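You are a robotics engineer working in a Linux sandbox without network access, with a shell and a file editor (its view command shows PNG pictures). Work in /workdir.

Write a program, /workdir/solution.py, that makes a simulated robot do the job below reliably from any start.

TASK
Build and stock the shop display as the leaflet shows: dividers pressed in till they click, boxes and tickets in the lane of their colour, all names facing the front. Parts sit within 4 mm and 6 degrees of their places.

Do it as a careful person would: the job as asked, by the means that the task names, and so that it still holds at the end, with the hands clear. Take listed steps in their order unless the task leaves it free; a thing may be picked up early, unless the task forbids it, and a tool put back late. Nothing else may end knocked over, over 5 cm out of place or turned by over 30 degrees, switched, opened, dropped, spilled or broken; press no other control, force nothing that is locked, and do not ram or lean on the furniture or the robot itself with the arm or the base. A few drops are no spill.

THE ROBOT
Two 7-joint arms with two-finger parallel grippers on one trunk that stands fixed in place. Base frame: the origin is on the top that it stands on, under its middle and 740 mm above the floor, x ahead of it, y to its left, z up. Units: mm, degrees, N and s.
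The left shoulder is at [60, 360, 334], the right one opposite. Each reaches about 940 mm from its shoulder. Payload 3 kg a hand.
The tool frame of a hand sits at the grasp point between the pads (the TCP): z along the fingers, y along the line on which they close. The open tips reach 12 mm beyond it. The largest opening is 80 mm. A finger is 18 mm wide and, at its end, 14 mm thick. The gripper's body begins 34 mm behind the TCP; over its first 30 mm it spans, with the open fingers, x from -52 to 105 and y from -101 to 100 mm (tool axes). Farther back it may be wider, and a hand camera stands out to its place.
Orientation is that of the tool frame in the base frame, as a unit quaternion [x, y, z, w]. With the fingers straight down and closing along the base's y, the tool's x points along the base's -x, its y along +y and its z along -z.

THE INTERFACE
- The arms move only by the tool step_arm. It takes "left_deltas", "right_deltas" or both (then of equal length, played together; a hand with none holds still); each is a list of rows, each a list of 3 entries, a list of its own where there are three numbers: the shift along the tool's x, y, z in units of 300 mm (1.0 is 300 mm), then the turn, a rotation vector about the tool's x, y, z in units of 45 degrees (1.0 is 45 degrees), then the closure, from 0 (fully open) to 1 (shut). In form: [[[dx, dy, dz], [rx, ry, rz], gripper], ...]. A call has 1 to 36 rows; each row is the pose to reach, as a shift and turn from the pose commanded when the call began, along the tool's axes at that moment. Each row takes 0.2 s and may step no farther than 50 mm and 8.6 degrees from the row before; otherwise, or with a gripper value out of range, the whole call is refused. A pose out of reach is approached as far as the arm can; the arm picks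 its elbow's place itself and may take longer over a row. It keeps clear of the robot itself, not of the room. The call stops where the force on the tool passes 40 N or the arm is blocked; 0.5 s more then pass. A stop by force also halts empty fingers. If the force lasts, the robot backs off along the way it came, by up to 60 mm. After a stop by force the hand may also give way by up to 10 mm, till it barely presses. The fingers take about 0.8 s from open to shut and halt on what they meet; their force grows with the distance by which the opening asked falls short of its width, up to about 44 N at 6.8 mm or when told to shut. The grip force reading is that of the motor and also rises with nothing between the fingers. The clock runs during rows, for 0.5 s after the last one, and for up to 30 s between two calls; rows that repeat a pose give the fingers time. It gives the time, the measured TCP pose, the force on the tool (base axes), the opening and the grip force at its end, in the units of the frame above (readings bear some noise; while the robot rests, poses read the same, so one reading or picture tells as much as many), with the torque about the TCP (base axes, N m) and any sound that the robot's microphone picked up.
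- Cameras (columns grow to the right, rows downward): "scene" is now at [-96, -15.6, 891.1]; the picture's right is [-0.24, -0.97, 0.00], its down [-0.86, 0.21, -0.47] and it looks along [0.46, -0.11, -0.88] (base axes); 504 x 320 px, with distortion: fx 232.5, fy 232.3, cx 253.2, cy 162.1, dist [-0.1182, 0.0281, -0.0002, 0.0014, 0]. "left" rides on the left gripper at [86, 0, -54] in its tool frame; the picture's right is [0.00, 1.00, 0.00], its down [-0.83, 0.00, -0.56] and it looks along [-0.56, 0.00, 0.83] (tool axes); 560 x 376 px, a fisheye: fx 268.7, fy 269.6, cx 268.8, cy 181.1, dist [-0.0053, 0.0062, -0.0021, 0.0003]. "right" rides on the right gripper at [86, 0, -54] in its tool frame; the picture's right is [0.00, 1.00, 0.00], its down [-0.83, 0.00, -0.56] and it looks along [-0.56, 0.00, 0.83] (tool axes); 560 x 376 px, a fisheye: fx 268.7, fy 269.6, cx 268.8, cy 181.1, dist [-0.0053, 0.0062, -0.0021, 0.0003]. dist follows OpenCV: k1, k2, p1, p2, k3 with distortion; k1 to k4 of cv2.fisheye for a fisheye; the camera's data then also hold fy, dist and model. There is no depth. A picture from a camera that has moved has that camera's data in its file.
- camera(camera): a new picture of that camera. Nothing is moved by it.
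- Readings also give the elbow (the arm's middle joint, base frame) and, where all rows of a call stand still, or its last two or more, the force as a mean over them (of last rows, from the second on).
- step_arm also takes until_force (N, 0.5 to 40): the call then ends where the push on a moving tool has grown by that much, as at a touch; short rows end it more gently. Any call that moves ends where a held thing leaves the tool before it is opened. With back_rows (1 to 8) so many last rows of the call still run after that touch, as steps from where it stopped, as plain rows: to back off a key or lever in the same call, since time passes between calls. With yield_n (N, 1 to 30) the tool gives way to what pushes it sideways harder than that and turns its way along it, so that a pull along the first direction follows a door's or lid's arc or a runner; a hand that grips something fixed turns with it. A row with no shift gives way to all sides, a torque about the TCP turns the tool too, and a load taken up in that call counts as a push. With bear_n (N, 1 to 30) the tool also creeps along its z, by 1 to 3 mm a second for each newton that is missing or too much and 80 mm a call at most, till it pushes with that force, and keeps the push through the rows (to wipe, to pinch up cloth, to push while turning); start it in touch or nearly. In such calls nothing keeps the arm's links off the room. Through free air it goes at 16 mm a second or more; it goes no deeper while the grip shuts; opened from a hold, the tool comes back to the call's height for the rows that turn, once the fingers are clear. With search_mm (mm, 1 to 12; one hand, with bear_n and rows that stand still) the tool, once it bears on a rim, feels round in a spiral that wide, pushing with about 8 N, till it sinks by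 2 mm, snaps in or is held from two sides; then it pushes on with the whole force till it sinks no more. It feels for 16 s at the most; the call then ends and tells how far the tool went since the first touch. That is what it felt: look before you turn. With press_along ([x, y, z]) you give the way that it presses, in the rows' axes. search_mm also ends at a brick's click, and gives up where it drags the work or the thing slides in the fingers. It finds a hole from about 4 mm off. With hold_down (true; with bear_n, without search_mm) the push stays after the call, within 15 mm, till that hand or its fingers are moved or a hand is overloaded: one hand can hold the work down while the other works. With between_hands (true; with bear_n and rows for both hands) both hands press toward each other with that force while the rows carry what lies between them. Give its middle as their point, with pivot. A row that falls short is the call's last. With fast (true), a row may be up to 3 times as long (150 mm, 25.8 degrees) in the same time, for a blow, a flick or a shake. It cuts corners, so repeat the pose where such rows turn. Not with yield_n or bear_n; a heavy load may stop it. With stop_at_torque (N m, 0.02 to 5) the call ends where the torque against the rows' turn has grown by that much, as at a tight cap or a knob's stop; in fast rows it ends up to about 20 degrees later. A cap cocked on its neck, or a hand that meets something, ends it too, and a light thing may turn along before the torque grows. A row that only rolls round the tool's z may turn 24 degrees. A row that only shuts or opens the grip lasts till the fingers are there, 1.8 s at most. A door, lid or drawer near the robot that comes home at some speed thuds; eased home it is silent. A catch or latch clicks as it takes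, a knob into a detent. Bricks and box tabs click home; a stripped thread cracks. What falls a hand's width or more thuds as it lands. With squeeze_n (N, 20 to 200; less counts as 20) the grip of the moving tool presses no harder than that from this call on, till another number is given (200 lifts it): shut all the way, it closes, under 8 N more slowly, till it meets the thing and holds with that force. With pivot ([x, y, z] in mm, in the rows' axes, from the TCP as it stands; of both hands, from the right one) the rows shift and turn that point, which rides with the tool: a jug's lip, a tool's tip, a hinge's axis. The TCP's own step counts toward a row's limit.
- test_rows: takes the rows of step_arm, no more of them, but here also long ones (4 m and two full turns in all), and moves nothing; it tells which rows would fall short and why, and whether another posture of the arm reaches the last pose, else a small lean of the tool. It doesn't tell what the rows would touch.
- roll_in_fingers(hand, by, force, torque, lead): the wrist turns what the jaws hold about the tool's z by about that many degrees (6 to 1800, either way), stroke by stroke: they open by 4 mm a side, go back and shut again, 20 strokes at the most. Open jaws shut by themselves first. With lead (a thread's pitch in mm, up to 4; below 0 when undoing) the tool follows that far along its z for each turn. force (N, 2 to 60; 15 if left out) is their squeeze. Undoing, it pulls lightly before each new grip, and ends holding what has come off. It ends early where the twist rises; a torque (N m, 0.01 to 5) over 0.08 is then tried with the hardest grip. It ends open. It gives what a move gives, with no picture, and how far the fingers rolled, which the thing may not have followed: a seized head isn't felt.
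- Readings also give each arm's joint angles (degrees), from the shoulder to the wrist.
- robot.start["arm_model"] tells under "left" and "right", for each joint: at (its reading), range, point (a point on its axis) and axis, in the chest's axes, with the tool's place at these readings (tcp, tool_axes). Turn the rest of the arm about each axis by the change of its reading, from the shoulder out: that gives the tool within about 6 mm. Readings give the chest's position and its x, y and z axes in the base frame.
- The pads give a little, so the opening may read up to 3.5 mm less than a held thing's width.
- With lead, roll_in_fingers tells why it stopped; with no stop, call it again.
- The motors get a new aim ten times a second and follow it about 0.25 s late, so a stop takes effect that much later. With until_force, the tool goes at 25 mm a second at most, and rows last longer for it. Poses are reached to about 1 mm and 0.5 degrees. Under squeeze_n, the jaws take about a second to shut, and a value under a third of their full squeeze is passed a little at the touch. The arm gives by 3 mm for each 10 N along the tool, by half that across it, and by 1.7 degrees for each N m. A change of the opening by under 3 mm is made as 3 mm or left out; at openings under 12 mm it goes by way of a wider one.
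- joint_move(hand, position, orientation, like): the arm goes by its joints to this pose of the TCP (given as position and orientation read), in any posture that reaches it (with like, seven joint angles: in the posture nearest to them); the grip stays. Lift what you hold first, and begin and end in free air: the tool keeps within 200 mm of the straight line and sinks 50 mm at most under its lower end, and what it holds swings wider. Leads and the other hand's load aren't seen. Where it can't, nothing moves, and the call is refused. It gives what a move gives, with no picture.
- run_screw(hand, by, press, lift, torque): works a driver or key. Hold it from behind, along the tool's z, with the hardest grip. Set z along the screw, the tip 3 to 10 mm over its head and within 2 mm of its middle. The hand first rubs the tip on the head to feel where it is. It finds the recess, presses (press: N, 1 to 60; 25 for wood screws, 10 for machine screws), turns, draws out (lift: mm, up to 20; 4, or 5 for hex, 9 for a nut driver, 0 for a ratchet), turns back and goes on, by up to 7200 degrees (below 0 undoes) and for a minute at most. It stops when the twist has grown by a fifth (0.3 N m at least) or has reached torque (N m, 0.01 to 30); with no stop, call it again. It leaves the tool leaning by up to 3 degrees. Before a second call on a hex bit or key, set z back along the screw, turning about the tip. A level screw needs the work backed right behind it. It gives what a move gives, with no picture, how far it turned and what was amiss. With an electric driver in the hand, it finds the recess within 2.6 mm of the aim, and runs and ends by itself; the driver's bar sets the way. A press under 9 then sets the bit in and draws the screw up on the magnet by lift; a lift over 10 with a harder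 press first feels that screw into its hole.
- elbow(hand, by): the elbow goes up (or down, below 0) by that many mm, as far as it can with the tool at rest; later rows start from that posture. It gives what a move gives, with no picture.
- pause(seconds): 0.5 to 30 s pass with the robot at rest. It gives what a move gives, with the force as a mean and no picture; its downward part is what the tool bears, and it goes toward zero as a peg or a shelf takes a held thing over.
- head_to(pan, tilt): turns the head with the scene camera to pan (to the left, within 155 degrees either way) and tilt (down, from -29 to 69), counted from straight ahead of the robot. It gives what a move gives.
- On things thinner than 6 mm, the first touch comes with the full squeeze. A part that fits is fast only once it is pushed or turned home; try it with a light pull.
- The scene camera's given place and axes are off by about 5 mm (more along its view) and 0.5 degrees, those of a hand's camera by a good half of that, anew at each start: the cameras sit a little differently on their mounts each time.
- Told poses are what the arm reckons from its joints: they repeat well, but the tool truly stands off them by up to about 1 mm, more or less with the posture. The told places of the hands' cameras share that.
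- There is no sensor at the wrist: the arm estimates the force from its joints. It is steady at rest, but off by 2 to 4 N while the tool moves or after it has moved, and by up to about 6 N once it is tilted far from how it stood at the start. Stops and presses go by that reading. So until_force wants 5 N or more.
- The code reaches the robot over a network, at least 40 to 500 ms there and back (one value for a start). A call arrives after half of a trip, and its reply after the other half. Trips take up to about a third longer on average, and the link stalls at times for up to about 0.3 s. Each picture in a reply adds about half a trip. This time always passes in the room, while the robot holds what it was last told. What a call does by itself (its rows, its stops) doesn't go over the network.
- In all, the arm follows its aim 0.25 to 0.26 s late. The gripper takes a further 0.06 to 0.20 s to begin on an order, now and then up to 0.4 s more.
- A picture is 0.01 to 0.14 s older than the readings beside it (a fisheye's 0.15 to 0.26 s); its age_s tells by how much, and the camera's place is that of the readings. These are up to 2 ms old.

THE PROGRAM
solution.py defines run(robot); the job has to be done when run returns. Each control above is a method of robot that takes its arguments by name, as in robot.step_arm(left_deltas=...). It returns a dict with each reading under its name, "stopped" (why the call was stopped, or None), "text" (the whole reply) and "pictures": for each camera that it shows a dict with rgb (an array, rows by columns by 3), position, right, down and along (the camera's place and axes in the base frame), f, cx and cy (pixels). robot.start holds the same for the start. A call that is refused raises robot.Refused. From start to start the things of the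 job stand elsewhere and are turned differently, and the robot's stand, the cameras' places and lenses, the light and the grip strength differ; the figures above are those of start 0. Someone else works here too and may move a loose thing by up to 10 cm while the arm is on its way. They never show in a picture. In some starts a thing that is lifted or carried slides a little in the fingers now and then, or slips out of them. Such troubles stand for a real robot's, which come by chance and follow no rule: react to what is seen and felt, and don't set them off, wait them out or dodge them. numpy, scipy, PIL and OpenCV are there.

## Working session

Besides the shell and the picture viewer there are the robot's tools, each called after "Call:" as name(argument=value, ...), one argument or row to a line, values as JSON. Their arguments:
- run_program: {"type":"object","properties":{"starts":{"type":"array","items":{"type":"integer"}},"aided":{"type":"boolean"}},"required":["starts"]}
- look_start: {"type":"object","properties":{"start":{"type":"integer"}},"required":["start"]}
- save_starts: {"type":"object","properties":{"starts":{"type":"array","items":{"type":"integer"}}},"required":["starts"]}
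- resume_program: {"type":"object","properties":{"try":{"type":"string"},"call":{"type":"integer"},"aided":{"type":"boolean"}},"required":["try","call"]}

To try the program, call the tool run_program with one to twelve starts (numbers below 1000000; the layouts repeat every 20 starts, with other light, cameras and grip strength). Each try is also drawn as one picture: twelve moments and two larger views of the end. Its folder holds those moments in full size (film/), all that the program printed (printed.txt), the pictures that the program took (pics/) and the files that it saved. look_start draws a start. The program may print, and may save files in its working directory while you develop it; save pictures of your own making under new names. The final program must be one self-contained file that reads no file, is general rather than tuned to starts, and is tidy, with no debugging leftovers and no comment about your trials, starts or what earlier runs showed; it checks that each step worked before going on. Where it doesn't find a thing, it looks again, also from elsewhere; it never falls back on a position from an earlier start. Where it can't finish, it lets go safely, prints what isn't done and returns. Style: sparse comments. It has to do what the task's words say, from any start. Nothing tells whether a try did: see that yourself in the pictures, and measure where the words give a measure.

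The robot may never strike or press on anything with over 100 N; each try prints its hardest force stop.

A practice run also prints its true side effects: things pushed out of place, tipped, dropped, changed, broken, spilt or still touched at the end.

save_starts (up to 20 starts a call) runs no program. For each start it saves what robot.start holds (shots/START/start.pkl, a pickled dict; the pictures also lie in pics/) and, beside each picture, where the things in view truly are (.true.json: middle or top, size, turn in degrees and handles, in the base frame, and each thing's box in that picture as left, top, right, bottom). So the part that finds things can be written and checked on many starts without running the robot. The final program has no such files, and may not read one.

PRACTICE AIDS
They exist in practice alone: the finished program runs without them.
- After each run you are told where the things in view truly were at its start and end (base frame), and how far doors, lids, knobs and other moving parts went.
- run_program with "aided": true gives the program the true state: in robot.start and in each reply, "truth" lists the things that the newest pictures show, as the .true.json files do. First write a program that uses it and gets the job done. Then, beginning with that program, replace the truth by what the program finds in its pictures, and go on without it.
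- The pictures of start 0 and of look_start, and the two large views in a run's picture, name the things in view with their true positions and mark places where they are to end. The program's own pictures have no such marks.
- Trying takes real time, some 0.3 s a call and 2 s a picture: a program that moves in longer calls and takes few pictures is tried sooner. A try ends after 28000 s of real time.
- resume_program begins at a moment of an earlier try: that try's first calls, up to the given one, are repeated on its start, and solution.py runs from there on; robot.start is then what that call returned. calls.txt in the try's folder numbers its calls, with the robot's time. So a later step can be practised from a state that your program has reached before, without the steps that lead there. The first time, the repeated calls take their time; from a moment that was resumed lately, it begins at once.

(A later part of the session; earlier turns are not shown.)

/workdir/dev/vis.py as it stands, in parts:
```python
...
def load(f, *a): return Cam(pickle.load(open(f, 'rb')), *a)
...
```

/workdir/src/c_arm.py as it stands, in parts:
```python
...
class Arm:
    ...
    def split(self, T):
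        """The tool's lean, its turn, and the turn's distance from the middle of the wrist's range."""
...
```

Call:
run_program(
  starts=[23,24,26,29,31,36],
  aided=true,
)

```text
start 23: the program crashed; ended at 746 s after 350 calls; force stops 0; side effects: pressed on wall x- with the arm or base; picture: runs/024_start23/film.png
truly, at the start (base frame, mm): front rail middle [399.0, -146.0, 26.0], turned 93.0 degrees; back panel middle [411.0, -360.0, 85.0], turned -90.0 degrees; teal floss box middle [288.0, 250.0, 45.0], turned -84.0 degrees; teal floss box middle [388.0, 80.0, 45.0], turned -100.0 degrees; teal price ticket middle [203.0, 170.0, 28.0], turned -90.0 degrees; orange plaster box middle [288.0, 165.0, 45.0], turned -20.0 degrees; orange plaster box middle [388.0, 250.0, 45.0], turned -90.0 degrees; orange price ticket middle [203.0, 90.0, 28.0], turned -90.0 degrees; purple cotton bud box middle [288.0, 80.0, 45.0], turned -98.0 degrees; purple cotton bud box middle [408.0, 177.0, 45.0], turned 172.0 degrees; purple price ticket middle [203.0, 250.0, 28.0], turned -90.0 degrees; lane divider middle [233.0, -275.0, 42.0], turned -90.0 degrees; lane divider middle [233.0, -331.0, 42.0], turned -90.0 degrees; lane divider middle [233.0, -387.0, 42.0], turned -90.0 degrees; lane divider middle [233.0, -443.0, 42.0], turned -90.0 degrees; display leaflet middle [562.0, 252.0, 133.0], turned -89.0 degrees
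truly, at the end (base frame, mm): front rail middle [257.0, -90.0, 35.0], turned -90.0 degrees; back panel middle [346.0, -90.0, 94.0], turned -90.0 degrees; teal floss box middle [324.0, -36.0, 90.0], turned -90.0 degrees; teal floss box middle [279.0, -36.0, 66.0], turned -90.0 degrees; teal price ticket middle [203.0, 170.0, 28.0], turned -90.0 degrees; orange plaster box middle [280.0, -90.0, 66.0], turned -90.0 degrees; orange plaster box middle [323.0, -91.0, 90.0], turned -91.0 degrees; orange price ticket middle [203.0, 89.0, 28.0], turned -90.0 degrees; purple cotton bud box middle [280.0, -143.0, 66.0], turned -90.0 degrees; purple cotton bud box middle [321.0, -144.0, 90.0], turned -90.0 degrees; purple price ticket middle [203.0, 250.0, 28.0], turned -90.0 degrees; lane divider middle [302.0, -9.0, 51.0], turned -90.0 degrees; lane divider middle [302.0, -63.0, 51.0], turned -90.0 degrees; lane divider middle [303.0, -117.0, 51.0], turned -90.0 degrees; lane divider middle [303.0, -171.0, 51.0], turned -90.0 degrees; folded yellow t-shirt middle [359.0, 777.0, 38.0], turned -89.0 degrees
stopped in row 4 (left hand): the held thing left the tool; trying again
stopped in row 4 (right hand): the held thing left the tool; trying again
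the right arm fell short; trying again
stopped in row 4 (right hand): the arm was blocked (forearm on something outside); trying again
GAVE UP 12 stopped in row 4 (right hand): the arm was blocked (forearm on something outside)
stopped in row 4 (right hand): the arm was blocked (forearm on something outside); trying again
stopped in row 4 (right hand): the arm was blocked; trying again
GAVE UP 13 stopped in row 4 (right hand): the arm was blocked (forearm on something outside)
no hand can get at it; trying again
no hand can get at it; trying again
GAVE UP 14 no hand can get at it
Traceback (most recent call last):
  File "solution.py", line 1404, in run
    try: _run(_spy)
         ~~~~^^^^^^
  File "solution.py", line 1370, in run
    job.park(arm)
    ~~~~~~~~^^^^^
  File "solution.py", line 943, in park
    self.travel(arm, arm.home)
    ~~~~~~~~~~~^^^^^^^^^^^^^^^
  File "solution.py", line 957, in travel
    arm.play(arm.through(route))
    ~~~~~~~~^^^^^^^^^^^^^^^^^^^^
  File "solution.py", line 662, in play
    raise Trouble(reply['stopped'].split(';')[0])
<run_path>.Trouble: stopped in row 4 (right hand): the arm was blocked (forearm on something outside)

start 24: the program crashed; ended at 642 s after 373 calls; force stops 0; side effects: none; picture: runs/024_start24/film.png
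truly, at the start (base frame, mm): front rail middle [434.0, -260.0, 26.0], turned -96.0 degrees; back panel middle [460.0, -260.0, 85.0], turned -90.0 degrees; teal floss box middle [338.0, 350.0, 45.0], turned -84.0 degrees; teal floss box middle [438.0, 180.0, 45.0], turned -100.0 degrees; teal price ticket middle [253.0, 270.0, 28.0], turned -90.0 degrees; orange plaster box middle [338.0, 265.0, 45.0], turned -20.0 degrees; orange plaster box middle [455.0, 331.0, 45.0], turned 96.0 degrees; orange price ticket middle [253.0, 190.0, 28.0], turned -90.0 degrees; purple cotton bud box middle [338.0, 180.0, 45.0], turned -98.0 degrees; purple cotton bud box middle [438.0, 265.0, 45.0], turned -76.0 degrees; purple price ticket middle [253.0, 350.0, 28.0], turned -90.0 degrees; lane divider middle [283.0, -175.0, 42.0], turned -90.0 degrees; lane divider middle [283.0, -231.0, 42.0], turned -90.0 degrees; lane divider middle [283.0, -287.0, 42.0], turned -90.0 degrees; lane divider middle [283.0, -343.0, 42.0], turned -90.0 degrees; display leaflet middle [623.0, 340.0, 133.0], turned -90.0 degrees
truly, at the end (base frame, mm): front rail middle [308.0, 10.0, 35.0], turned -90.0 degrees; back panel middle [394.0, 10.0, 94.0], turned -90.0 degrees; teal floss box middle [372.0, 64.0, 90.0], turned -90.0 degrees; teal floss box middle [330.0, 63.0, 66.0], turned -90.0 degrees; teal price ticket middle [253.0, 270.0, 28.0], turned 90.0 degrees; orange plaster box middle [330.0, 10.0, 66.0], turned -90.0 degrees; orange plaster box middle [373.0, 10.0, 90.0], turned -90.0 degrees; orange price ticket middle [306.0, 11.0, 41.0], turned -90.0 degrees; purple cotton bud box middle [329.0, -44.0, 66.0], turned -90.0 degrees; purple cotton bud box middle [373.0, -44.0,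 90.0], turned -90.0 degrees; purple price ticket middle [307.0, -44.0, 41.0], turned -90.0 degrees; lane divider middle [353.0, 91.0, 51.0], turned -90.0 degrees; lane divider middle [353.0, 37.0, 51.0], turned -90.0 degrees; lane divider middle [353.0, -17.0, 51.0], turned -90.0 degrees; lane divider middle [352.0, -71.0, 51.0], turned -90.0 degrees; display base middle [353.0, 10.0, 34.0], turned -90.0 degrees
the right arm fell short; trying again
the right arm fell short; trying again
GAVE UP 13 the right arm fell short
no free way for the right hand; trying again
Traceback (most recent call last):
  File "solution.py", line 1404, in run
    try: _run(_spy)
         ~~~~^^^^^^
  File "solution.py", line 1370, in run
    job.park(arm)
    ~~~~~~~~^^^^^
  File "solution.py", line 943, in park
    self.travel(arm, arm.home)
    ~~~~~~~~~~~^^^^^^^^^^^^^^^
  File "solution.py", line 957, in travel
    arm.play(arm.through(route))
    ~~~~~~~~^^^^^^^^^^^^^^^^^^^^
  File "solution.py", line 662, in play
    raise Trouble(reply['stopped'].split(';')[0])
<run_path>.Trouble: stopped in row 14 (right hand): the arm was blocked (forearm on something outside)

start 26: the program ran to its end; ended at 724 s after 385 calls; force stops 0; side effects: none; picture: runs/024_start26/film.png
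truly, at the start (base frame, mm): front rail middle [390.0, -360.0, 26.0], turned -90.0 degrees; back panel middle [460.0, -360.0, 85.0], turned -90.0 degrees; teal floss box middle [338.0, 250.0, 45.0], turned -84.0 degrees; teal floss box middle [438.0, 80.0, 45.0], turned -100.0 degrees; teal price ticket middle [253.0, 170.0, 28.0], turned -90.0 degrees; orange plaster box middle [348.0, 154.0, 45.0], turned -66.0 degrees; orange plaster box middle [457.0, 241.0, 45.0], turned -95.0 degrees; orange price ticket middle [253.0, 90.0, 28.0], turned -90.0 degrees; purple cotton bud box middle [338.0, 80.0, 45.0], turned -98.0 degrees; purple cotton bud box middle [438.0, 165.0, 45.0], turned -76.0 degrees; purple price ticket middle [253.0, 250.0, 28.0], turned -90.0 degrees; lane divider middle [283.0, -275.0, 42.0], turned -90.0 degrees; lane divider middle [283.0, -331.0, 42.0], turned -90.0 degrees; lane divider middle [283.0, -387.0, 42.0], turned -90.0 degrees; lane divider middle [283.0, -443.0, 42.0], turned -90.0 degrees; display leaflet middle [608.0, 233.0, 133.0], turned -90.0 degrees
truly, at the end (base frame, mm): front rail middle [308.0, -89.0, 35.0], turned -90.0 degrees; back panel middle [394.0, -90.0, 94.0], turned -90.0 degrees; teal floss box middle [373.0, -36.0, 90.0], turned -90.0 degrees; teal floss box middle [334.0, -36.0, 66.0], turned -90.0 degrees; teal price ticket middle [308.0, -36.0, 41.0], turned -90.0 degrees; orange plaster box middle [331.0, -89.0, 66.0], turned -90.0 degrees; orange plaster box middle [373.0, -90.0, 90.0], turned -91.0 degrees; orange price ticket middle [306.0, -89.0, 41.0], turned -90.0 degrees; purple cotton bud box middle [329.0, -143.0, 66.0], turned -90.0 degrees; purple cotton bud box middle [373.0,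 -144.0, 90.0], turned -91.0 degrees; purple price ticket middle [307.0, -143.0, 41.0], turned -90.0 degrees; lane divider middle [353.0, -9.0, 51.0], turned -90.0 degrees; lane divider middle [353.0, -63.0, 51.0], turned -90.0 degrees; lane divider middle [353.0, -117.0, 51.0], turned -90.0 degrees; lane divider middle [352.0, -171.0, 51.0], turned -90.0 degrees; folded yellow t-shirt middle [409.0, 777.0, 38.0], turned -89.0 degrees
stopped in row 7 (right hand): the held thing left the tool; trying again
no free way for the right hand; trying again
The display is built and stocked.

start 29: the program ran to its end; ended at 737 s after 459 calls; force stops 0; side effects: none; picture: runs/024_start29/film.png
truly, at the start (base frame, mm): front rail middle [390.0, -260.0, 26.0], turned -90.0 degrees; back panel middle [460.0, -260.0, 85.0], turned -90.0 degrees; teal floss box middle [338.0, 350.0, 45.0], turned -84.0 degrees; teal floss box middle [438.0, 180.0, 45.0], turned -100.0 degrees; teal price ticket middle [253.0, 270.0, 28.0], turned -90.0 degrees; orange plaster box middle [337.0, 253.0, 45.0], turned -41.0 degrees; orange plaster box middle [438.0, 350.0, 45.0], turned -90.0 degrees; orange price ticket middle [253.0, 190.0, 28.0], turned -90.0 degrees; purple cotton bud box middle [338.0, 180.0, 45.0], turned -98.0 degrees; purple cotton bud box middle [438.0, 265.0, 45.0], turned -76.0 degrees; purple price ticket middle [253.0, 350.0, 28.0], turned -90.0 degrees; lane divider middle [283.0, -175.0, 42.0], turned -90.0 degrees; lane divider middle [283.0, -231.0, 42.0], turned -90.0 degrees; lane divider middle [283.0, -287.0, 42.0], turned -90.0 degrees; lane divider middle [283.0, -343.0, 42.0], turned -90.0 degrees; display leaflet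 middle [613.0, 334.0, 133.0], turned -89.0 degrees
truly, at the end (base frame, mm): front rail middle [307.0, 9.0, 35.0], turned -90.0 degrees; back panel middle [396.0, 10.0, 94.0], turned -90.0 degrees; teal floss box middle [373.0, 63.0, 90.0], turned -90.0 degrees; teal floss box middle [330.0, 64.0, 66.0], turned -90.0 degrees; teal price ticket middle [283.0, 190.0, 11.0], turned -90.0 degrees; orange plaster box middle [330.0, 10.0, 66.0], turned -91.0 degrees; orange plaster box middle [372.0, 11.0, 90.0], turned -91.0 degrees; orange price ticket middle [305.0, 9.0, 41.0], turned -90.0 degrees; purple cotton bud box middle [329.0, -43.0, 66.0], turned -91.0 degrees; purple cotton bud box middle [372.0, -44.0, 90.0], turned -91.0 degrees; purple price ticket middle [253.0, 350.0, 28.0], turned -90.0 degrees; lane divider middle [353.0, 90.0, 51.0], turned -90.0 degrees; lane divider middle [353.0, 36.0, 51.0], turned -90.0 degrees; lane divider middle [352.0, -18.0, 51.0], turned -90.0 degrees; lane divider middle [352.0, -72.0, 51.0], turned -90.0 degrees; folded yellow t-shirt middle [409.0, 877.0, 38.0], turned -89.0 degrees
the panel does not slide; trying again
the panel is not where it was; trying again
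stopped in row 2 (right hand): the held thing left the tool; trying again
no hand can get at it; trying again
GAVE UP 13 no hand can get at it
no hand can get at it; trying again
no hand can get at it; trying again
GAVE UP 14 no hand can get at it
The display is built and stocked.

start 31: the program ran to its end; ended at 981 s after 559 calls; force stops 0; side effects: none; picture: runs/024_start31/film.png
truly, at the start (base frame, mm): front rail middle [337.0, -267.0, 26.0], turned -173.0 degrees; back panel middle [461.0, -410.0, 85.0], turned -90.0 degrees; teal floss box middle [338.0, 200.0, 45.0], turned -84.0 degrees; teal floss box middle [438.0, 30.0, 45.0], turned -100.0 degrees; teal price ticket middle [253.0, 120.0, 28.0], turned -90.0 degrees; orange plaster box middle [338.0, 115.0, 45.0], turned -20.0 degrees; orange plaster box middle [425.0, 217.0, 45.0], turned -169.0 degrees; orange price ticket middle [253.0, 40.0, 28.0], turned -90.0 degrees; purple cotton bud box middle [351.0, 51.0, 45.0], turned -80.0 degrees; purple cotton bud box middle [438.0, 115.0, 45.0], turned -76.0 degrees; purple price ticket middle [253.0, 200.0, 28.0], turned -90.0 degrees; lane divider middle [283.0, -325.0, 42.0], turned -90.0 degrees; lane divider middle [283.0, -381.0, 42.0], turned -90.0 degrees; lane divider middle [283.0, -437.0, 42.0], turned -90.0 degrees; lane divider middle [283.0, -493.0, 42.0], turned -90.0 degrees; display leaflet middle [617.0, 183.0, 133.0], turned -91.0 degrees
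truly, at the end (base frame, mm): front rail middle [338.0, -262.0, 26.0], turned -173.0 degrees; back panel middle [394.0, -139.0, 94.0], turned -90.0 degrees; teal floss box middle [373.0, -85.0, 90.0], turned -90.0 degrees; teal floss box middle [329.0, -86.0, 66.0], turned -88.0 degrees; teal price ticket middle [286.0, -87.0, 18.0], turned -90.0 degrees; orange plaster box middle [330.0, -140.0, 66.0], turned -90.0 degrees; orange plaster box middle [373.0, -140.0, 90.0], turned -90.0 degrees; orange price ticket middle [286.0, -141.0, 18.0], turned -90.0 degrees; purple cotton bud box middle [329.0, -195.0, 66.0], turned -92.0 degrees; purple cotton bud box middle [386.0, 98.0, 22.0], turned -73.0 degrees; purple price ticket middle [285.0, -196.0, 18.0], turned -90.0 degrees; lane divider middle [351.0, -59.0, 51.0], turned -90.0 degrees; lane divider middle [352.0, -113.0, 51.0], turned -90.0 degrees; lane divider middle [352.0, -167.0, 51.0], turned -90.0 degrees; lane divider middle [352.0, -221.0, 51.0], turned -90.0 degrees; folded yellow t-shirt middle [409.0, 727.0, 38.0], turned -89.0 degrees
the rail is not where it was; trying again
the right arm fell short; trying again
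GAVE UP 4 the rail is not where it was
the orange box does not go in; trying again
stopped in row 5 (right hand): the held thing left the tool; trying again
no hand can get at it; trying again
GAVE UP 8 no hand can get at it
the orange ticket does not sit right; trying again
no hand can get at it; trying again
GAVE UP 12 no hand can get at it
the teal ticket does not sit right; trying again
no hand can get at it; trying again
GAVE UP 13 no hand can get at it
The display is built and stocked.

start 36: the program crashed; ended at 695 s after 331 calls; force stops 0; side effects: pressed on wall x- with the arm or base; picture: runs/024_start36/film.png
truly, at the start (base frame, mm): front rail middle [367.0, -290.0, 26.0], turned -95.0 degrees; back panel middle [461.0, -310.0, 85.0], turned -90.0 degrees; teal floss box middle [338.0, 300.0, 45.0], turned -84.0 degrees; teal floss box middle [447.0, 138.0, 45.0], turned -51.0 degrees; teal price ticket middle [253.0, 220.0, 28.0], turned -90.0 degrees; orange plaster box middle [338.0, 215.0, 45.0], turned -20.0 degrees; orange plaster box middle [457.0, 284.0, 45.0], turned -128.0 degrees; orange price ticket middle [253.0, 140.0, 28.0], turned -90.0 degrees; purple cotton bud box middle [338.0, 130.0, 45.0], turned -98.0 degrees; purple cotton bud box middle [438.0, 215.0, 45.0], turned -76.0 degrees; purple price ticket middle [253.0, 300.0, 28.0], turned -90.0 degrees; lane divider middle [283.0, -225.0, 42.0], turned -90.0 degrees; lane divider middle [283.0, -281.0, 42.0], turned -90.0 degrees; lane divider middle [283.0, -337.0, 42.0], turned -90.0 degrees; lane divider middle [283.0, -393.0, 42.0], turned -90.0 degrees; display leaflet middle [621.0, 268.0, 133.0], turned -91.0 degrees
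truly, at the end (base frame, mm): front rail middle [308.0, -40.0, 35.0], turned -90.0 degrees; back panel middle [395.0, -40.0, 94.0], turned -90.0 degrees; teal floss box middle [373.0, 14.0, 90.0], turned -90.0 degrees; teal floss box middle [331.0, 13.0, 66.0], turned -90.0 degrees; teal price ticket middle [307.0, 14.0, 41.0], turned 90.0 degrees; orange plaster box middle [331.0, -39.0, 66.0], turned -91.0 degrees; orange plaster box middle [374.0, -42.0, 90.0], turned -90.0 degrees; orange price ticket middle [306.0, -40.0, 41.0], turned -90.0 degrees; purple cotton bud box middle [330.0, -94.0, 66.0], turned -91.0 degrees; purple cotton bud box middle [374.0, -94.0, 90.0], turned -90.0 degrees; purple price ticket middle [307.0, -94.0, 41.0], turned -90.0 degrees; lane divider middle [353.0, 41.0, 51.0], turned -90.0 degrees; lane divider middle [353.0, -13.0, 51.0], turned -90.0 degrees; lane divider middle [353.0, -67.0, 51.0], turned -90.0 degrees; lane divider middle [353.0, -121.0, 51.0], turned -90.0 degrees; display base middle [353.0, -40.0, 34.0], turned -90.0 degrees
Traceback (most recent call last):
  File "solution.py", line 1404, in run
    try: _run(_spy)
         ~~~~^^^^^^
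  File "solution.py", line 1370, in run
    job.park(arm)
    ~~~~~~~~^^^^^
  File "solution.py", line 943, in park
    self.travel(arm, arm.home)
    ~~~~~~~~~~~^^^^^^^^^^^^^^^
  File "solution.py", line 957, in travel
    arm.play(arm.through(route))
    ~~~~~~~~^^^^^^^^^^^^^^^^^^^^
  File "solution.py", line 662, in play
    raise Trouble(reply['stopped'].split(';')[0])
<run_path>.Trouble: stopped in row 13 (right hand): the arm was blocked (forearm on something outside)
```

```bash
cd /workdir; for s in 23 24 26 29 31 36; do echo == $s; grep -B6 'left the tool;' runs/024_start$s/notes.txt | grep -E 'pick|STOP|hold' | cut -c1-110; done; for s in 23 24 36; do echo == $s;  grep -E 'ELBOW|WIDE|STOP|TROUBLE|STEP (11|12|13|14)' runs/024_start$s/notes.txt | cut -c1-130 | tail -32; done
```

```text
== 23
[116] pick rail left [ 0. 54. 33.] [  1.  -0. -87.] moved [ 0.33 -0.07  0.1 ] [ 0.02 -0.39 -0.31] 0.55 157 <er
[120] STOP stopped in row 4 (left hand): the held thing left the tool; the commanded pose is now the measured 
[270] pick panel right [  0. -10. 145.] [-3. -3. 90.] moved [-0.81  0.17 -0.12] [-0.02 -1.08 -0.01] 0.93 164 <
[276] STOP stopped in row 4 (right hand): the held thing left the tool; the commanded pose is now the measured
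== 24
== 26
[138] pick purple box right [ 0.  0. 63.] [-0. -0. 83.] moved [-0.19 -0.11 -0.09] [ 0.02  0.09 -1.55] 0.96 124
[143] STOP stopped in row 7 (right hand): the held thing left the tool; the commanded pose is now the measured
== 29
[388] hold teal ticket [ 0.11 -0.34  0.3 ] [-0.05 -0.34  0.09] 0.83 59 <err [-1.5  0.1  1.3] yaw 0 tilt 1> <er
[393] hold teal ticket [ 0.29 -0.02  0.15] [ 0.06 -0.49  0.07] 0.83 59 <err [-1.2 -0.5  0.9] yaw 0 tilt 1> <er
[395] STOP stopped in row 2 (right hand): the held thing left the tool; the commanded pose is now the measured
== 31
[332] pick purple box right [ 0.  0. 63.] [ -0.  -0. 104.] moved [-0.57 -0.77 -0.29] [ 0.12  0.05 -0.27] 0.96 
[337] STOP stopped in row 5 (right hand): the held thing left the tool; the commanded pose is now the measured
== 36
== 23
[339] WIDE [50.1, -673.0, 427.9] [-102.2, 83.8, 136.2, 158.2, -41.9, 88.9, 55.7]
[340] STOP stopped (right hand): the arm was blocked (forearm on something outside); the commanded pose is now the measured one
[340] ELBOW right [-102.2, 83.8, 136.2, 158.2] [-102.2, 83.8, 136.3, 158.3] stopped (right hand): the arm was blocked (forearm on 
[340] WIDE [50.0, -673.0, 427.0] [-102.2, 83.8, 136.3, 158.3, -41.4, 88.3, 55.0]
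[341] STOP stopped in row 4 (right hand): the arm was blocked; the commanded pose is now the measured one
[341] WIDE [50.0, -673.0, 427.0] [-102.3, 83.9, 136.4, 158.4, -41.2, 87.9, 54.9]
[341] TROUBLE stopped in row 4 (right hand): the arm was blocked
[342] STOP stopped in row 2 (right hand): the arm was blocked (forearm on something outside); the commanded pose is now the measur
[342] WIDE [50.0, -673.0, 427.0] [-102.3, 83.9, 136.6, 158.3, -40.4, 87.2, 54.3]
[343] STOP stopped (right hand): the arm was blocked (forearm on something outside); the commanded pose is now the measured one
[343] ELBOW right [-102.3, 83.9, 136.6, 158.3] [-102.3, 83.9, 136.7, 158.4] stopped (right hand): the arm was blocked (forearm on 
[343] WIDE [50.0, -673.0, 427.0] [-102.3, 83.9, 136.7, 158.4, -39.8, 86.6, 53.9]
[344] STOP stopped in row 4 (right hand): the arm was blocked (forearm on something outside); the commanded pose is now the measur
[344] WIDE [50.0, -673.0, 427.0] [-102.3, 84.0, 136.7, 158.3, -39.6, 86.4, 53.3]
[344] TROUBLE stopped in row 4 (right hand): the arm was blocked (forearm on something outside)
[345] STOP stopped in row 1 (right hand): the arm was blocked (forearm on something outside); the commanded pose is now the measur
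[345] WIDE [50.0, -673.0, 427.0] [-102.3, 84.0, 136.8, 158.5, -36.8, 83.8, 50.9]
[345] STEP 14 ('ticket', 'purple')
[345] TROUBLE no hand can get at it
[346] STOP stopped in row 2 (right hand): the arm was blocked (forearm on something outside); the commanded pose is now the measur
[346] WIDE [50.0, -673.0, 427.0] [-102.3, 84.0, 136.9, 158.3, -36.4, 83.8, 50.7]
[346] TROUBLE no hand can get at it
[347] STOP stopped in row 2 (right hand): the arm was blocked (forearm on something outside); the commanded pose is now the measur
[347] WIDE [50.0, -673.0, 427.0] [-102.2, 84.0, 137.0, 158.1, -36.1, 83.7, 50.3]
[347] TROUBLE no hand can get at it
[348] STOP stopped in row 2 (right hand): the arm was blocked (forearm on something outside); the commanded pose is now the measur
[348] WIDE [50.0, -673.0, 427.0] [-102.2, 84.0, 137.2, 157.9, -35.2, 83.5, 49.6]
[349] STOP stopped (right hand): the arm was blocked (forearm on something outside); the commanded pose is now the measured one
[349] ELBOW right [-102.2, 84.0, 137.2, 157.9] [-102.2, 84.1, 137.2, 158.0] stopped (right hand): the arm was blocked (forearm on 
[349] WIDE [50.0, -673.0, 427.0] [-102.2, 84.1, 137.2, 158.0, -34.6, 82.9, 49.1]
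[350] STOP stopped in row 4 (right hand): the arm was blocked (forearm on something outside); the commanded pose is now the measur
[350] WIDE [49.1, -672.9, 425.9] [-102.3, 84.2, 137.2, 158.1, -34.2, 82.5, 48.5]
== 24
[11] ELBOW left [13.8, 1.9, 32.1, 149.7] [13.8, 1.9, 32.1, 149.7] None
[15] ELBOW left [13.3, 4.5, 33.9, 147.6] [13.3, 4.5, 33.9, 147.6] None
[26] ELBOW left [-21.4, -15.5, 29.3, 152.2] [-21.4, -15.5, 29.3, 152.2] None
[29] ELBOW left [-11.9, -24.9, 40.0, 158.6] [-2.9, -22.6, 30.7, 159.1] None
[38] ELBOW right [18.8, 3.7, 30.1, 147.4] [18.8, 3.7, 30.1, 147.4] None
[42] ELBOW right [17.0, 6.4, 33.2, 145.0] [17.0, 6.4, 33.2, 145.0] None
[47] ELBOW right [-6.8, -16.0, 31.6, 148.0] [-6.8, -16.0, 31.6, 148.0] None
[63] ELBOW right [6.7, 1.7, 26.8, 160.6] [6.7, 1.7, 26.8, 160.6] None
[76] ELBOW right [22.8, 26.3, 29.7, 119.0] [34.2, 24.2, 18.1, 118.9] None
[234] ELBOW left [19.4, 9.3, 32.5, 134.9] [19.4, 9.3, 32.5, 134.9] None
[258] ELBOW right [52.2, 59.3, 25.8, 66.4] [55.0, 58.2, 21.1, 66.7] None
[265] STEP 11 ('panel', 'panel')
[279] STEP 12 ('ticket', 'orange')
[305] STEP 13 ('ticket', 'teal')
[306] ELBOW right [27.3, -1.2, 26.8, 147.3] [27.3, -1.2, 26.8, 147.3] None
[324] TROUBLE the right arm fell short
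[326] ELBOW right [49.1, 26.1, 27.7, 98.3] [49.1, 26.1, 27.7, 98.3] None
[327] TROUBLE the right arm fell short
[329] ELBOW right [49.1, 26.1, 27.7, 98.3] [49.1, 26.1, 27.7, 98.3] None
[330] TROUBLE the right arm fell short
[331] STEP 14 ('ticket', 'purple')
[334] TROUBLE no free way for the right hand
[336] ELBOW right [49.1, 26.1, 27.7, 98.3] [49.1, 26.1, 27.7, 98.3] None
[362] ELBOW right [110.2, 35.2, -35.3, 122.9] [91.3, 30.0, -18.2, 123.0] None
[372] ELBOW right [81.3, -1.6, -31.5, 158.7] [81.3, -1.5, -31.5, 158.7] None
[373] STOP stopped in row 14 (right hand): the arm was blocked (forearm on something outside); the commanded pose is now the measu
[373] WIDE [65.9, -565.0, 588.0] [79.6, -50.9, -31.4, 155.7, -38.6, 67.6, 70.8]
== 36
[283] WIDE [-57.9, -540.1, 579.9] [39.8, -49.6, -49.4, 143.5, -36.6, 76.8, 12.3]
[284] WIDE [-57.9, -540.1, 579.9] [39.8, -49.6, -49.4, 143.5, -36.6, 76.8, 12.3]
[285] STEP 14 ('ticket', 'purple')
[286] ELBOW left [-35.3, -20.1, 96.8, 159.1] [-46.2, -9.3, 102.0, 155.2] None
[286] WIDE [-57.9, -540.1, 579.9] [39.8, -49.6, -49.4, 143.5, -36.6, 76.8, 12.3]
[287] WIDE [-57.9, -540.1, 579.9] [39.8, -49.6, -49.4, 143.5, -36.6, 76.8, 12.3]
[290] ELBOW left [-140.9, 81.7, 122.2, 145.0] [-163.2, 53.7, 130.0, 148.2] None
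[290] WIDE [-57.9, -540.1, 579.9] [39.8, -49.6, -49.4, 143.5, -36.6, 76.8, 12.3]
[291] WIDE [-57.9, -540.1, 579.9] [39.8, -49.6, -49.4, 143.5, -36.6, 76.8, 12.3]
[293] WIDE [-57.9, -540.1, 579.9] [39.8, -49.5, -49.4, 143.5, -36.5, 76.8, 12.3]
[294] WIDE [-57.9, -540.1, 579.9] [39.8, -49.5, -49.4, 143.5, -36.5, 76.8, 12.3]
[295] WIDE [-57.9, -540.1, 579.9] [39.8, -49.5, -49.4, 143.5, -36.5, 76.8, 12.3]
[296] WIDE [-57.9, -538.9, 579.9] [39.8, -49.5, -49.4, 143.5, -36.5, 76.8, 12.2]
[297] ELBOW left [-91.8, 5.2, 102.1, 170.8] [-91.8, 5.1, 102.1, 170.8] None
[297] WIDE [-58.0, -540.0, 580.0] [39.7, -49.5, -49.4, 143.5, -36.5, 76.7, 12.3]
[298] WIDE [-57.9, -539.0, 580.0] [39.7, -49.5, -49.4, 143.5, -36.5, 76.7, 12.2]
[300] WIDE [-57.9, -539.0, 580.0] [39.7, -49.5, -49.4, 143.5, -36.5, 76.7, 12.2]
[301] WIDE [-57.9, -539.0, 580.0] [39.7, -49.5, -49.4, 143.5, -36.5, 76.7, 12.2]
[302] WIDE [-57.9, -539.0, 580.0] [39.7, -49.5, -49.4, 143.5, -36.5, 76.7, 12.2]
[303] WIDE [-57.9, -539.0, 580.0] [39.7, -49.5, -49.3, 143.5, -36.5, 76.7, 12.2]
[305] WIDE [-57.9, -539.0, 580.0] [39.7, -49.5, -49.4, 143.5, -36.5, 76.7, 12.2]
[306] WIDE [-57.9, -539.0, 580.0] [39.7, -49.5, -49.3, 143.5, -36.5, 76.7, 12.2]
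[307] WIDE [-57.9, -539.0, 580.0] [39.7, -49.5, -49.3, 143.5, -36.5, 76.7, 12.2]
[308] WIDE [-57.9, -539.0, 580.0] [39.7, -49.4, -49.3, 143.5, -36.4, 76.7, 12.2]
[309] ELBOW left [-89.2, 13.5, 111.7, 167.2] [-99.3, 9.5, 124.3, 167.0] None
[309] WIDE [-57.9, -539.0, 580.0] [39.6, -49.4, -49.3, 143.5, -36.5, 76.7, 12.2]
[310] WIDE [-57.9, -539.0, 580.0] [39.6, -49.4, -49.3, 143.5, -36.4, 76.7, 12.2]
[312] ELBOW right [39.6, -49.4, -49.3, 143.5] [-3.5, -31.6, -14.5, 145.9] None
[320] ELBOW right [33.6, 42.7, 42.9, 111.7] [54.5, 34.3, 19.4, 113.8] None
[330] ELBOW right [113.6, -16.8, -72.6, 162.8] [108.3, -13.2, -67.0, 163.1] None
[331] STOP stopped in row 13 (right hand): the arm was blocked (forearm on something outside); the commanded pose is now the measu
[331] WIDE [85.0, -614.0, 537.9] [84.5, -62.8, -36.4, 158.5, -47.4, 75.8, 73.8]
```

```bash
cd /workdir && cat > dev/short.py <<'P'
import pickle,sys,re
for run in sys.argv[1:]:
    L=pickle.load(open(f'/workdir/runs/{run}/log.pkl','rb'))
    for line in open(f'/workdir/runs/{run}/notes.txt'):
        m=re.match(r'\[(\d+)\] TROUBLE the (\w+) arm fell short',line)
        if m:
            i,s=int(m[1]),m[2]; n,k,r=L[i]
            print(run,i,len(k[s+'_deltas']),r[s+'_position'],r[s+'_joint angles'],[l[:230] for l in r['text'].split('\n') if 'short' in l or 'reach' in l][:2])
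P
python dev/short.py 024_start23 024_start24 024_start31; grep -v -E '^\S+ (base|pixels|press|WIDE|ELBOW)' runs/024_start24/notes.txt | sed -n '/STEP 12/,$p' | cut -c1-190
```

```text
024_start23 317 2 [248.7, -90.2, 104.3] [-92.5, 5.4, 141.6, 166.6, -73.5, 17.8, 119.3] ['right hand out of reach, approached as far as the arm can: row 1 (row 1: joint 7 at its end (1 is at the shoulder); short by 23.0 mm and 0.0 degrees)']
024_start24 324 36 [251.7, 269.9, 249.7] [49.0, 26.1, 27.8, 98.3, -13.7, 59.0, 81.6] ['right hand out of reach, approached as far as the arm can: row 5 (row 5: the arm would meet the other arm; short by 7.0 mm and 0.0 degrees)']
024_start24 327 35 [251.8, 270.0, 249.3] [49.1, 26.1, 27.7, 98.3, -13.8, 59.1, 81.6] ['right hand out of reach, approached as far as the arm can: row 1 (row 1: the arm would meet the other arm; short by 25.0 mm and 0.0 degrees)']
024_start24 330 35 [251.8, 270.0, 249.3] [49.1, 26.1, 27.7, 98.3, -13.8, 59.1, 81.6] ['right hand out of reach, approached as far as the arm can: row 1 (row 1: the arm would meet the other arm; short by 25.0 mm and 0.0 degrees)']
024_start31 190 6 [282.4, -317.8, 107.1] [63.4, -28.3, -63.7, 172.9, -43.9, 48.6, 13.8] []
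[279] STEP 12 ('ticket', 'orange')
[282] pick orange ticket right [-4.4   0.   43.64] [ -0. -13.   0.] moved [-0.81 -0.58 -0.15] [-0.   -1.08  0.59] 0.66 62 <err [-1.5 -0.7  0.6] yaw 1 tilt 0>
[288] hold orange ticket [-0.04 -0.57  1.33] [-0.18  0.02 -0.07] 0.85 75 <err [-1.3  0.2  1.2] yaw 0 tilt 0> <err [-1.3  0.7 -0.2] yaw 0 tilt 0>
[292] lower ticket False -0.3 [-0.3 -0.1  0.6] 
[295] confirm orange ticket [-0.57 -0.78 -0.  ] [ 0.05 -0.2  -0.31] 0.33 68 <err [ 0.3 -0.4 -0.8] yaw -0 tilt 6> <err [ 0.9  0.3 -0.8] yaw 0 tilt 6>
[305] confirm orange ticket [-2.87 -0.41  0.05] [ 0.05 -2.56 -0.06] 0.87 172 <err [-2.  -0.1 -0.7] yaw 0 tilt 6> <err [ 0.9  0.3 -0.8] yaw 0 tilt 6>
[305] STEP 13 ('ticket', 'teal')
[312] pick teal ticket right [ 0.  0. 34.] [  -1.   -0. -180.] moved [ 1.12 -0.22 -0.17] [-0.02  0.41 -0.05] 0.66 62 <err [0.4 0.2 0.9] yaw 0 tilt 0>
[319] hold teal ticket [-0.51  0.71 -1.17] [0.31 0.88 0.01] 0.93 63 <err [ 0.3 -0.4 -0.6] yaw 0 tilt 1> <err [0.1 0.2 0.6] yaw 0 tilt 1>
[321] lower ticket True 0.6 [-0.3 -1.6  1.2] 
[324] TROUBLE the right arm fell short
[327] TROUBLE the right arm fell short
[330] TROUBLE the right arm fell short
[331] GAVE UP 13 the right arm fell short
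[331] STEP 14 ('ticket', 'purple')
[333] TEST right hand would fall short: row 1, 2, 3, 4, 5 (row 1: the arm would meet the other arm; short by 16.0 mm and 35.0 degrees; anothe
[334] TROUBLE no free way for the right hand
[339] TEST right hand would fall short: row 6 (row 6: the arm would meet the other arm; short by 109.0 mm and 0.0 degrees; another posture of
[343] pick purple ticket right [ 0.  0. 34.] [ -24.   -0. -178.] moved [ 1.54  0.01 -0.2 ] [-0.01  0.76  0.31] 0.66 62 <err [0.8 0.  0.7] yaw 1 tilt 0>
[349] hold purple ticket [-2.1  -0.35 -0.93] [-0.15  3.25 -0.01] 0.93 66 <err [-0.1 -0.5 -0. ] yaw 0 tilt 2> <err [ 0.9 -0.2  0.9] yaw 0 tilt 2>
[351] lower ticket True 1.7 [ 2.1  2.6 -1.4] 
[357] pick purple ticket right [-4.4   0.   43.64] [  0. -14.   0.] moved [ 0.64  0.03 -0.33] [ 0.02 -0.48  0.35] 0.93 62 <err [-0.7 -0.7 -0.3] yaw 1 tilt 0>
[364] hold purple ticket [-0.94 -0.41  1.68] [-0.19  1.21 -0.02] 0.88 73 <err [-1.  -0.   1.1] yaw 1 tilt 1> <err [-0.4  0.4 -0.6] yaw 1 tilt 1>
[368] lower ticket False 0.1 [-1.4  0.   2. ] 
[371] confirm purple ticket [-0.43  0.12  0.24] [-0.04  0.7   0.08] 0.62 68 <err [-0.3 -0.5 -0.6] yaw 0 tilt 0> <err [ 0.2 -0.7 -0.8] yaw 0 tilt 0>
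[373] STOP stopped in row 14 (right hand): the arm was blocked (forearm on something outside); the commanded pose is now the measured one
```

```bash
cd /workdir && python - <<'P'
import pickle
L=pickle.load(open('/workdir/runs/024_start24/log.pkl','rb'))
for i in (322,323,324): r=L[i][2]; print(r.get('left_position'),r.get('left_elbow'),r.get('left_joint angles'),r.get('right_position'),r.get('right_elbow'))
P
grep -v -E '^\S+ (base|pixels|press|WIDE|ELBOW)' runs/024_start36/notes.txt | sed -n '/STEP 12/,$p' | cut -c1-190; grep -E 'stock|front' runs/024_start36/notes.txt | head -3 | cut -c1-700;  grep -v -E '^\S+ (base|pixels|press|WIDE|ELBOW)' runs/024_start29/notes.txt | sed -n '/STEP 13/,$p' | cut -c1-190
```

```text
[331.3, 599.6, 331.7] [-65.1, 348.0, 635.1] [-19.0, -35.8, -20.6, 150.8, -13.6, 63.5, -29.9] [251.8, 270.3, 43.6] [156.9, -101.9, 509.2]
[331.3, 599.6, 331.7] [-65.1, 348.0, 635.1] [-19.0, -35.8, -20.6, 150.8, -13.6, 63.5, -29.9] [252.1, 270.4, 98.7] [170.0, -126.8, 535.0]
[331.3, 599.6, 331.6] [-65.1, 348.0, 635.1] [-19.0, -35.8, -20.6, 150.8, -13.6, 63.5, -29.9] [251.7, 269.9, 249.7] [165.2, -179.9, 586.1]
[249] STEP 12 ('ticket', 'orange')
[252] pick orange ticket right [-4.4   0.   43.64] [  0. -15.  -0.] moved [ 0.19 -0.18 -0.19] [-0.06  0.46  0.6 ] 0.93 62 <err [ 0.4  0.4 -0.2] yaw 1 tilt 0>
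[258] hold orange ticket [-1.53  0.21  1.55] [0.1  1.69 0.01] 0.89 76 <err [-0.2  0.5  0.8] yaw 0 tilt 1> <err [ 0.8  0.4 -0.7] yaw 0 tilt 1>
[262] lower ticket False 0.1 [0.5 1.3 0.7] 
[265] confirm orange ticket [-2.47  0.    0.07] [ 0.02 -1.04 -0.56] 0.93 68 <err [-1.   0.2 -0.5] yaw -0 tilt 5> <err [ 1.5  0.2 -0.5] yaw 0 tilt 5>
[265] STEP 13 ('ticket', 'teal')
[270] pick teal ticket left [-5.6   0.   43.28] [ 29.  -0. 177.] moved [-1.19 -1.41  0.22] [-0.03  0.05  0.45] 0.93 62 <err [-0.7 -0.4 -0.6] yaw 180 tilt 0>
[278] hold teal ticket [-1.41  0.21  2.49] [0.09 1.71 0.03] 0.7 76 <err [-0.  -0.2  2.3] yaw 179 tilt 1> <err [ 0.8 -0.3 -0.1] yaw 179 tilt 1>
[282] lower ticket False 0.3 [-1.1 -0.8  1.9] 
[285] confirm teal ticket [ 1.18 -0.32  0.05] [ 0.05  0.91 -0.56] 0.57 70 <err [ 1.4  0.8 -0.5] yaw 180 tilt 0> <err [ 0.2  1.2 -0.6] yaw -180 tilt 0>
[285] STEP 14 ('ticket', 'purple')
[292] pick purple ticket left [ 0.  0. 34.] [-0. 30.  0.] moved [ 0.34 -0.69 -0.12] [ 0.02 -0.25 -0.63] 0.91 49 <err [ 0.8 -0.5  0.8] yaw -0 tilt 0>
[299] hold purple ticket [-0.56 -0.16 -0.29] [-0.07  0.95  0.01] 0.86 52 <err [ 1.2 -0.9 -0.2] yaw -0 tilt 1> <err [ 1.4 -0.7  0.1] yaw -0 tilt 1>
[301] lower ticket True 9.9 [ 3.5  0.  -0.8] 
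[302] lower ticket True 9.5 [ 1.4 -1.   1.3] 
[304] hold purple ticket [ 0.28 -0.07  0.21] [ 0.04 -0.52 -0.18] 0.82 51 <err [ 0.8 -0.5  1. ] yaw -1 tilt 1> <err [ 0.7 -0.4  0.8] yaw -1 tilt 1>
[306] lower ticket True 0.0 [ 0.4 -2.3  0.3] 
[315] pick purple ticket right [-4.4   0.   43.64] [  0. -14.   0.] moved [ 0.47 -0.02 -0.3 ] [ 0.01 -0.35  0.15] 0.93 62 <err [ 0.2  0.6 -0.3] yaw 0 tilt 0>
[322] hold purple ticket [-1.09  0.14  1.63] [0.07 1.48 0.01] 0.91 76 <err [0.1 0.8 0.8] yaw 0 tilt 0> <err [ 0.7  0.7 -0.8] yaw 0 tilt 0>
[326] lower ticket False 0.3 [0.  1.7 2. ] 
[329] confirm purple ticket [ 1.8  -0.21 -0.02] [-0.    1.42  0.32] 0.49 70 <err [ 2.6 -0.  -0.5] yaw 1 tilt 0> <err [ 0.8  0.2 -0.5] yaw 0 tilt 0>
[331] STOP stopped in row 13 (right hand): the arm was blocked (forearm on something outside); the commanded pose is now the measured one
[28] stock [('teal box', array([447., 137.,  46.]), 39, 0.89, 1.49), ('teal box', array([338., 300.,  45.]), 6, 0.87, 1.19), ('orange box', array([458., 283.,  45.]), -38, 0.84, 0.56), ('orange box', array([338., 215.,  45.]), 70, 0.77, 1.34), ('purple box', array([438., 214.,  46.]), 14, 0.88, 1.23), ('purple box', array([338., 130.,  46.]), -7, 0.82, 0.68), ('teal ticket', array([253., 221.,  27.]), -1, 0.83, 0.22), ('orange ticket', array([253., 141.,  28.]), 0, 0.81, 0.47), ('purple ticket', array([253., 300.,  29.]), 0, 0.68, 1.01)]
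[53] stock [('panel', array([ 461., -309.,   85.]), 0, 0.85, 0.62), ('divider', array([ 284., -393.,   41.]), 0, 0.8, 0.79), ('divider', array([ 284., -225.,   42.]), 0, 0.77, 1.13), ('divider', array([ 284., -281.,   42.]), 0, 0.75, 0.8), ('divider', array([ 284., -337.,   42.]), 0, 0.75, 0.93), ('rail', array([ 368., -290.,   25.]), -5, 0.76, 0.38)]
[344] STEP 13 ('ticket', 'teal')
[355] stock [('purple ticket', array([253., 351.,  28.]), 1, 0.64, 0.71), ('teal ticket', array([252., 271.,  27.]), 0, 0.94, 0.45)]
[362] pick teal ticket right [ 0.  0. 34.] [  2.   1. 180.] moved [-0.68 -1.61  0.27] [ 0.07 -1.08  0.36] 0.9 62 <err [-1.5 -0.6 -0.6] yaw 0 tilt 0>
[368] hold teal ticket [-0.19 -0.03  1.29] [0.05 0.29 0.07] 0.82 60 <err [-1.6 -0.   0.2] yaw 0 tilt 0> <err [-1.5  0.  -1.1] yaw 0 tilt 0>
[370] lower ticket True 11.3 [-3.1 -1.4  1.8] 
[371] lower ticket True 11.1 [-1.  -1.3  2.1] 
[373] hold teal ticket [-0.73 -0.08  1.63] [-0.04  1.29 -0.01] 0.83 59 <err [-1.3 -0.8  0.8] yaw 0 tilt 0> <err [-1.  -0.7 -0.9] yaw 0 tilt 0>
[375] lower ticket True 12.6 [-2.3 -1.   2.1] 
[376] lower ticket True 12.6 [-1.7 -0.3  1.4] 
[378] hold teal ticket [ 0.24 -0.18  0.36] [-0.03 -0.49  0.06] 0.83 59 <err [-1.8 -0.5  1.2] yaw 0 tilt 1> <err [-1.9 -0.3  0.9] yaw 0 tilt 1>
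[380] lower ticket True 12.6 [-2.4 -0.5 -0.6] 
[381] lower ticket True 12.6 [-2.8 -1.2 -0.4] 
[383] hold teal ticket [ 0.32 -0.19  0.01] [ 0.01 -0.64  0.1 ] 0.83 59 <err [-1.5 -0.7 -0. ] yaw 0 tilt 1> <err [-1.7 -0.5 -0. ] yaw 0 tilt 1>
[385] lower ticket True 12.6 [-2.5 -1.8  1.9] 
[386] lower ticket True 12.6 [-1.3 -2.   1.8] 
[388] hold teal ticket [ 0.11 -0.34  0.3 ] [-0.05 -0.34  0.09] 0.83 59 <err [-1.5  0.1  1.3] yaw 0 tilt 1> <err [-1.5  0.4  1. ] yaw 0 tilt 1>
[390] lower ticket True 12.7 [-1.1 -0.7  1.7] 
[391] lower ticket True 12.7 [-0.7 -1.   1.7] 
[393] hold teal ticket [ 0.29 -0.02  0.15] [ 0.06 -0.49  0.07] 0.83 59 <err [-1.2 -0.5  0.9] yaw 0 tilt 1> <err [-1.3 -0.4  0.8] yaw 0 tilt 1>
[395] STOP stopped in row 2 (right hand): the held thing left the tool; the commanded pose is now the measured one
[395] TROUBLE stopped in row 2 (right hand): the held thing left the tool
[410] stock [('purple ticket', array([253., 351.,  28.]), 1, 0.64, 0.71), ('teal ticket', array([282., 190.,  10.]), -1, 0.89, 2.63)]
[410] TROUBLE no hand can get at it
[411] TROUBLE no hand can get at it
[412] GAVE UP 13 no hand can get at it
[412] STEP 14 ('ticket', 'purple')
[415] TEST right hand would fall short: row 12, 13, 14, 15 (row 12: the arm would meet the robot's body; short by 13.0 mm and 29.0 degrees; a
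[418] TEST right hand would fall short: row 11, 12, 13, 14 (row 11: the arm would meet the robot's body; short by 4.0 mm and 10.0 degrees; an
[421] TEST right hand would fall short: row 10, 11, 12, 13 (row 10: the arm would meet the robot's body; short by 15.0 mm and 33.0 degrees; a
[425] TEST right hand would fall short: row 12, 13, 14, 15 (row 12: the arm would meet the robot's body; short by 13.0 mm and 29.0 degrees; a
[426] TROUBLE no hand can get at it
[431] TEST right hand would fall short: row 6, 7, 8, 9, 10, 11, 12, 13 (row 6: the arm would meet the other arm; short by 6.0 mm and 0.0 degr
[434] TEST right hand would fall short: row 7, 8, 9, 10, 11, 12, 13, 14 (row 7: the arm would meet the other arm; short by 123.0 mm and 0.0 d
[437] TEST right hand would fall short: row 5, 6, 7, 8, 9, 10, 11, 12, 13 (row 5: the arm would meet the other arm; short by 96.0 mm and 0.0 
[441] TEST right hand would fall short: row 6, 7, 8, 9, 10, 11, 12, 13 (row 6: the arm would meet the other arm; short by 6.0 mm and 0.0 degr
[442] TROUBLE no hand can get at it
[446] TEST right hand would fall short: row 6, 7, 8, 9, 10, 11, 12, 13 (row 6: the arm would meet the other arm; short by 6.0 mm and 0.0 degr
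[449] TEST right hand would fall short: row 7, 8, 9, 10, 11, 12, 13, 14 (row 7: the arm would meet the other arm; short by 123.0 mm and 0.0 d
[452] TEST right hand would fall short: row 5, 6, 7, 8, 9, 10, 11, 12, 13 (row 5: the arm would meet the other arm; short by 96.0 mm and 0.0 
[456] TEST right hand would fall short: row 6, 7, 8, 9, 10, 11, 12, 13 (row 6: the arm would meet the other arm; short by 6.0 mm and 0.0 degr
[457] TROUBLE no hand can get at it
[458] GAVE UP 14 no hand can get at it
```

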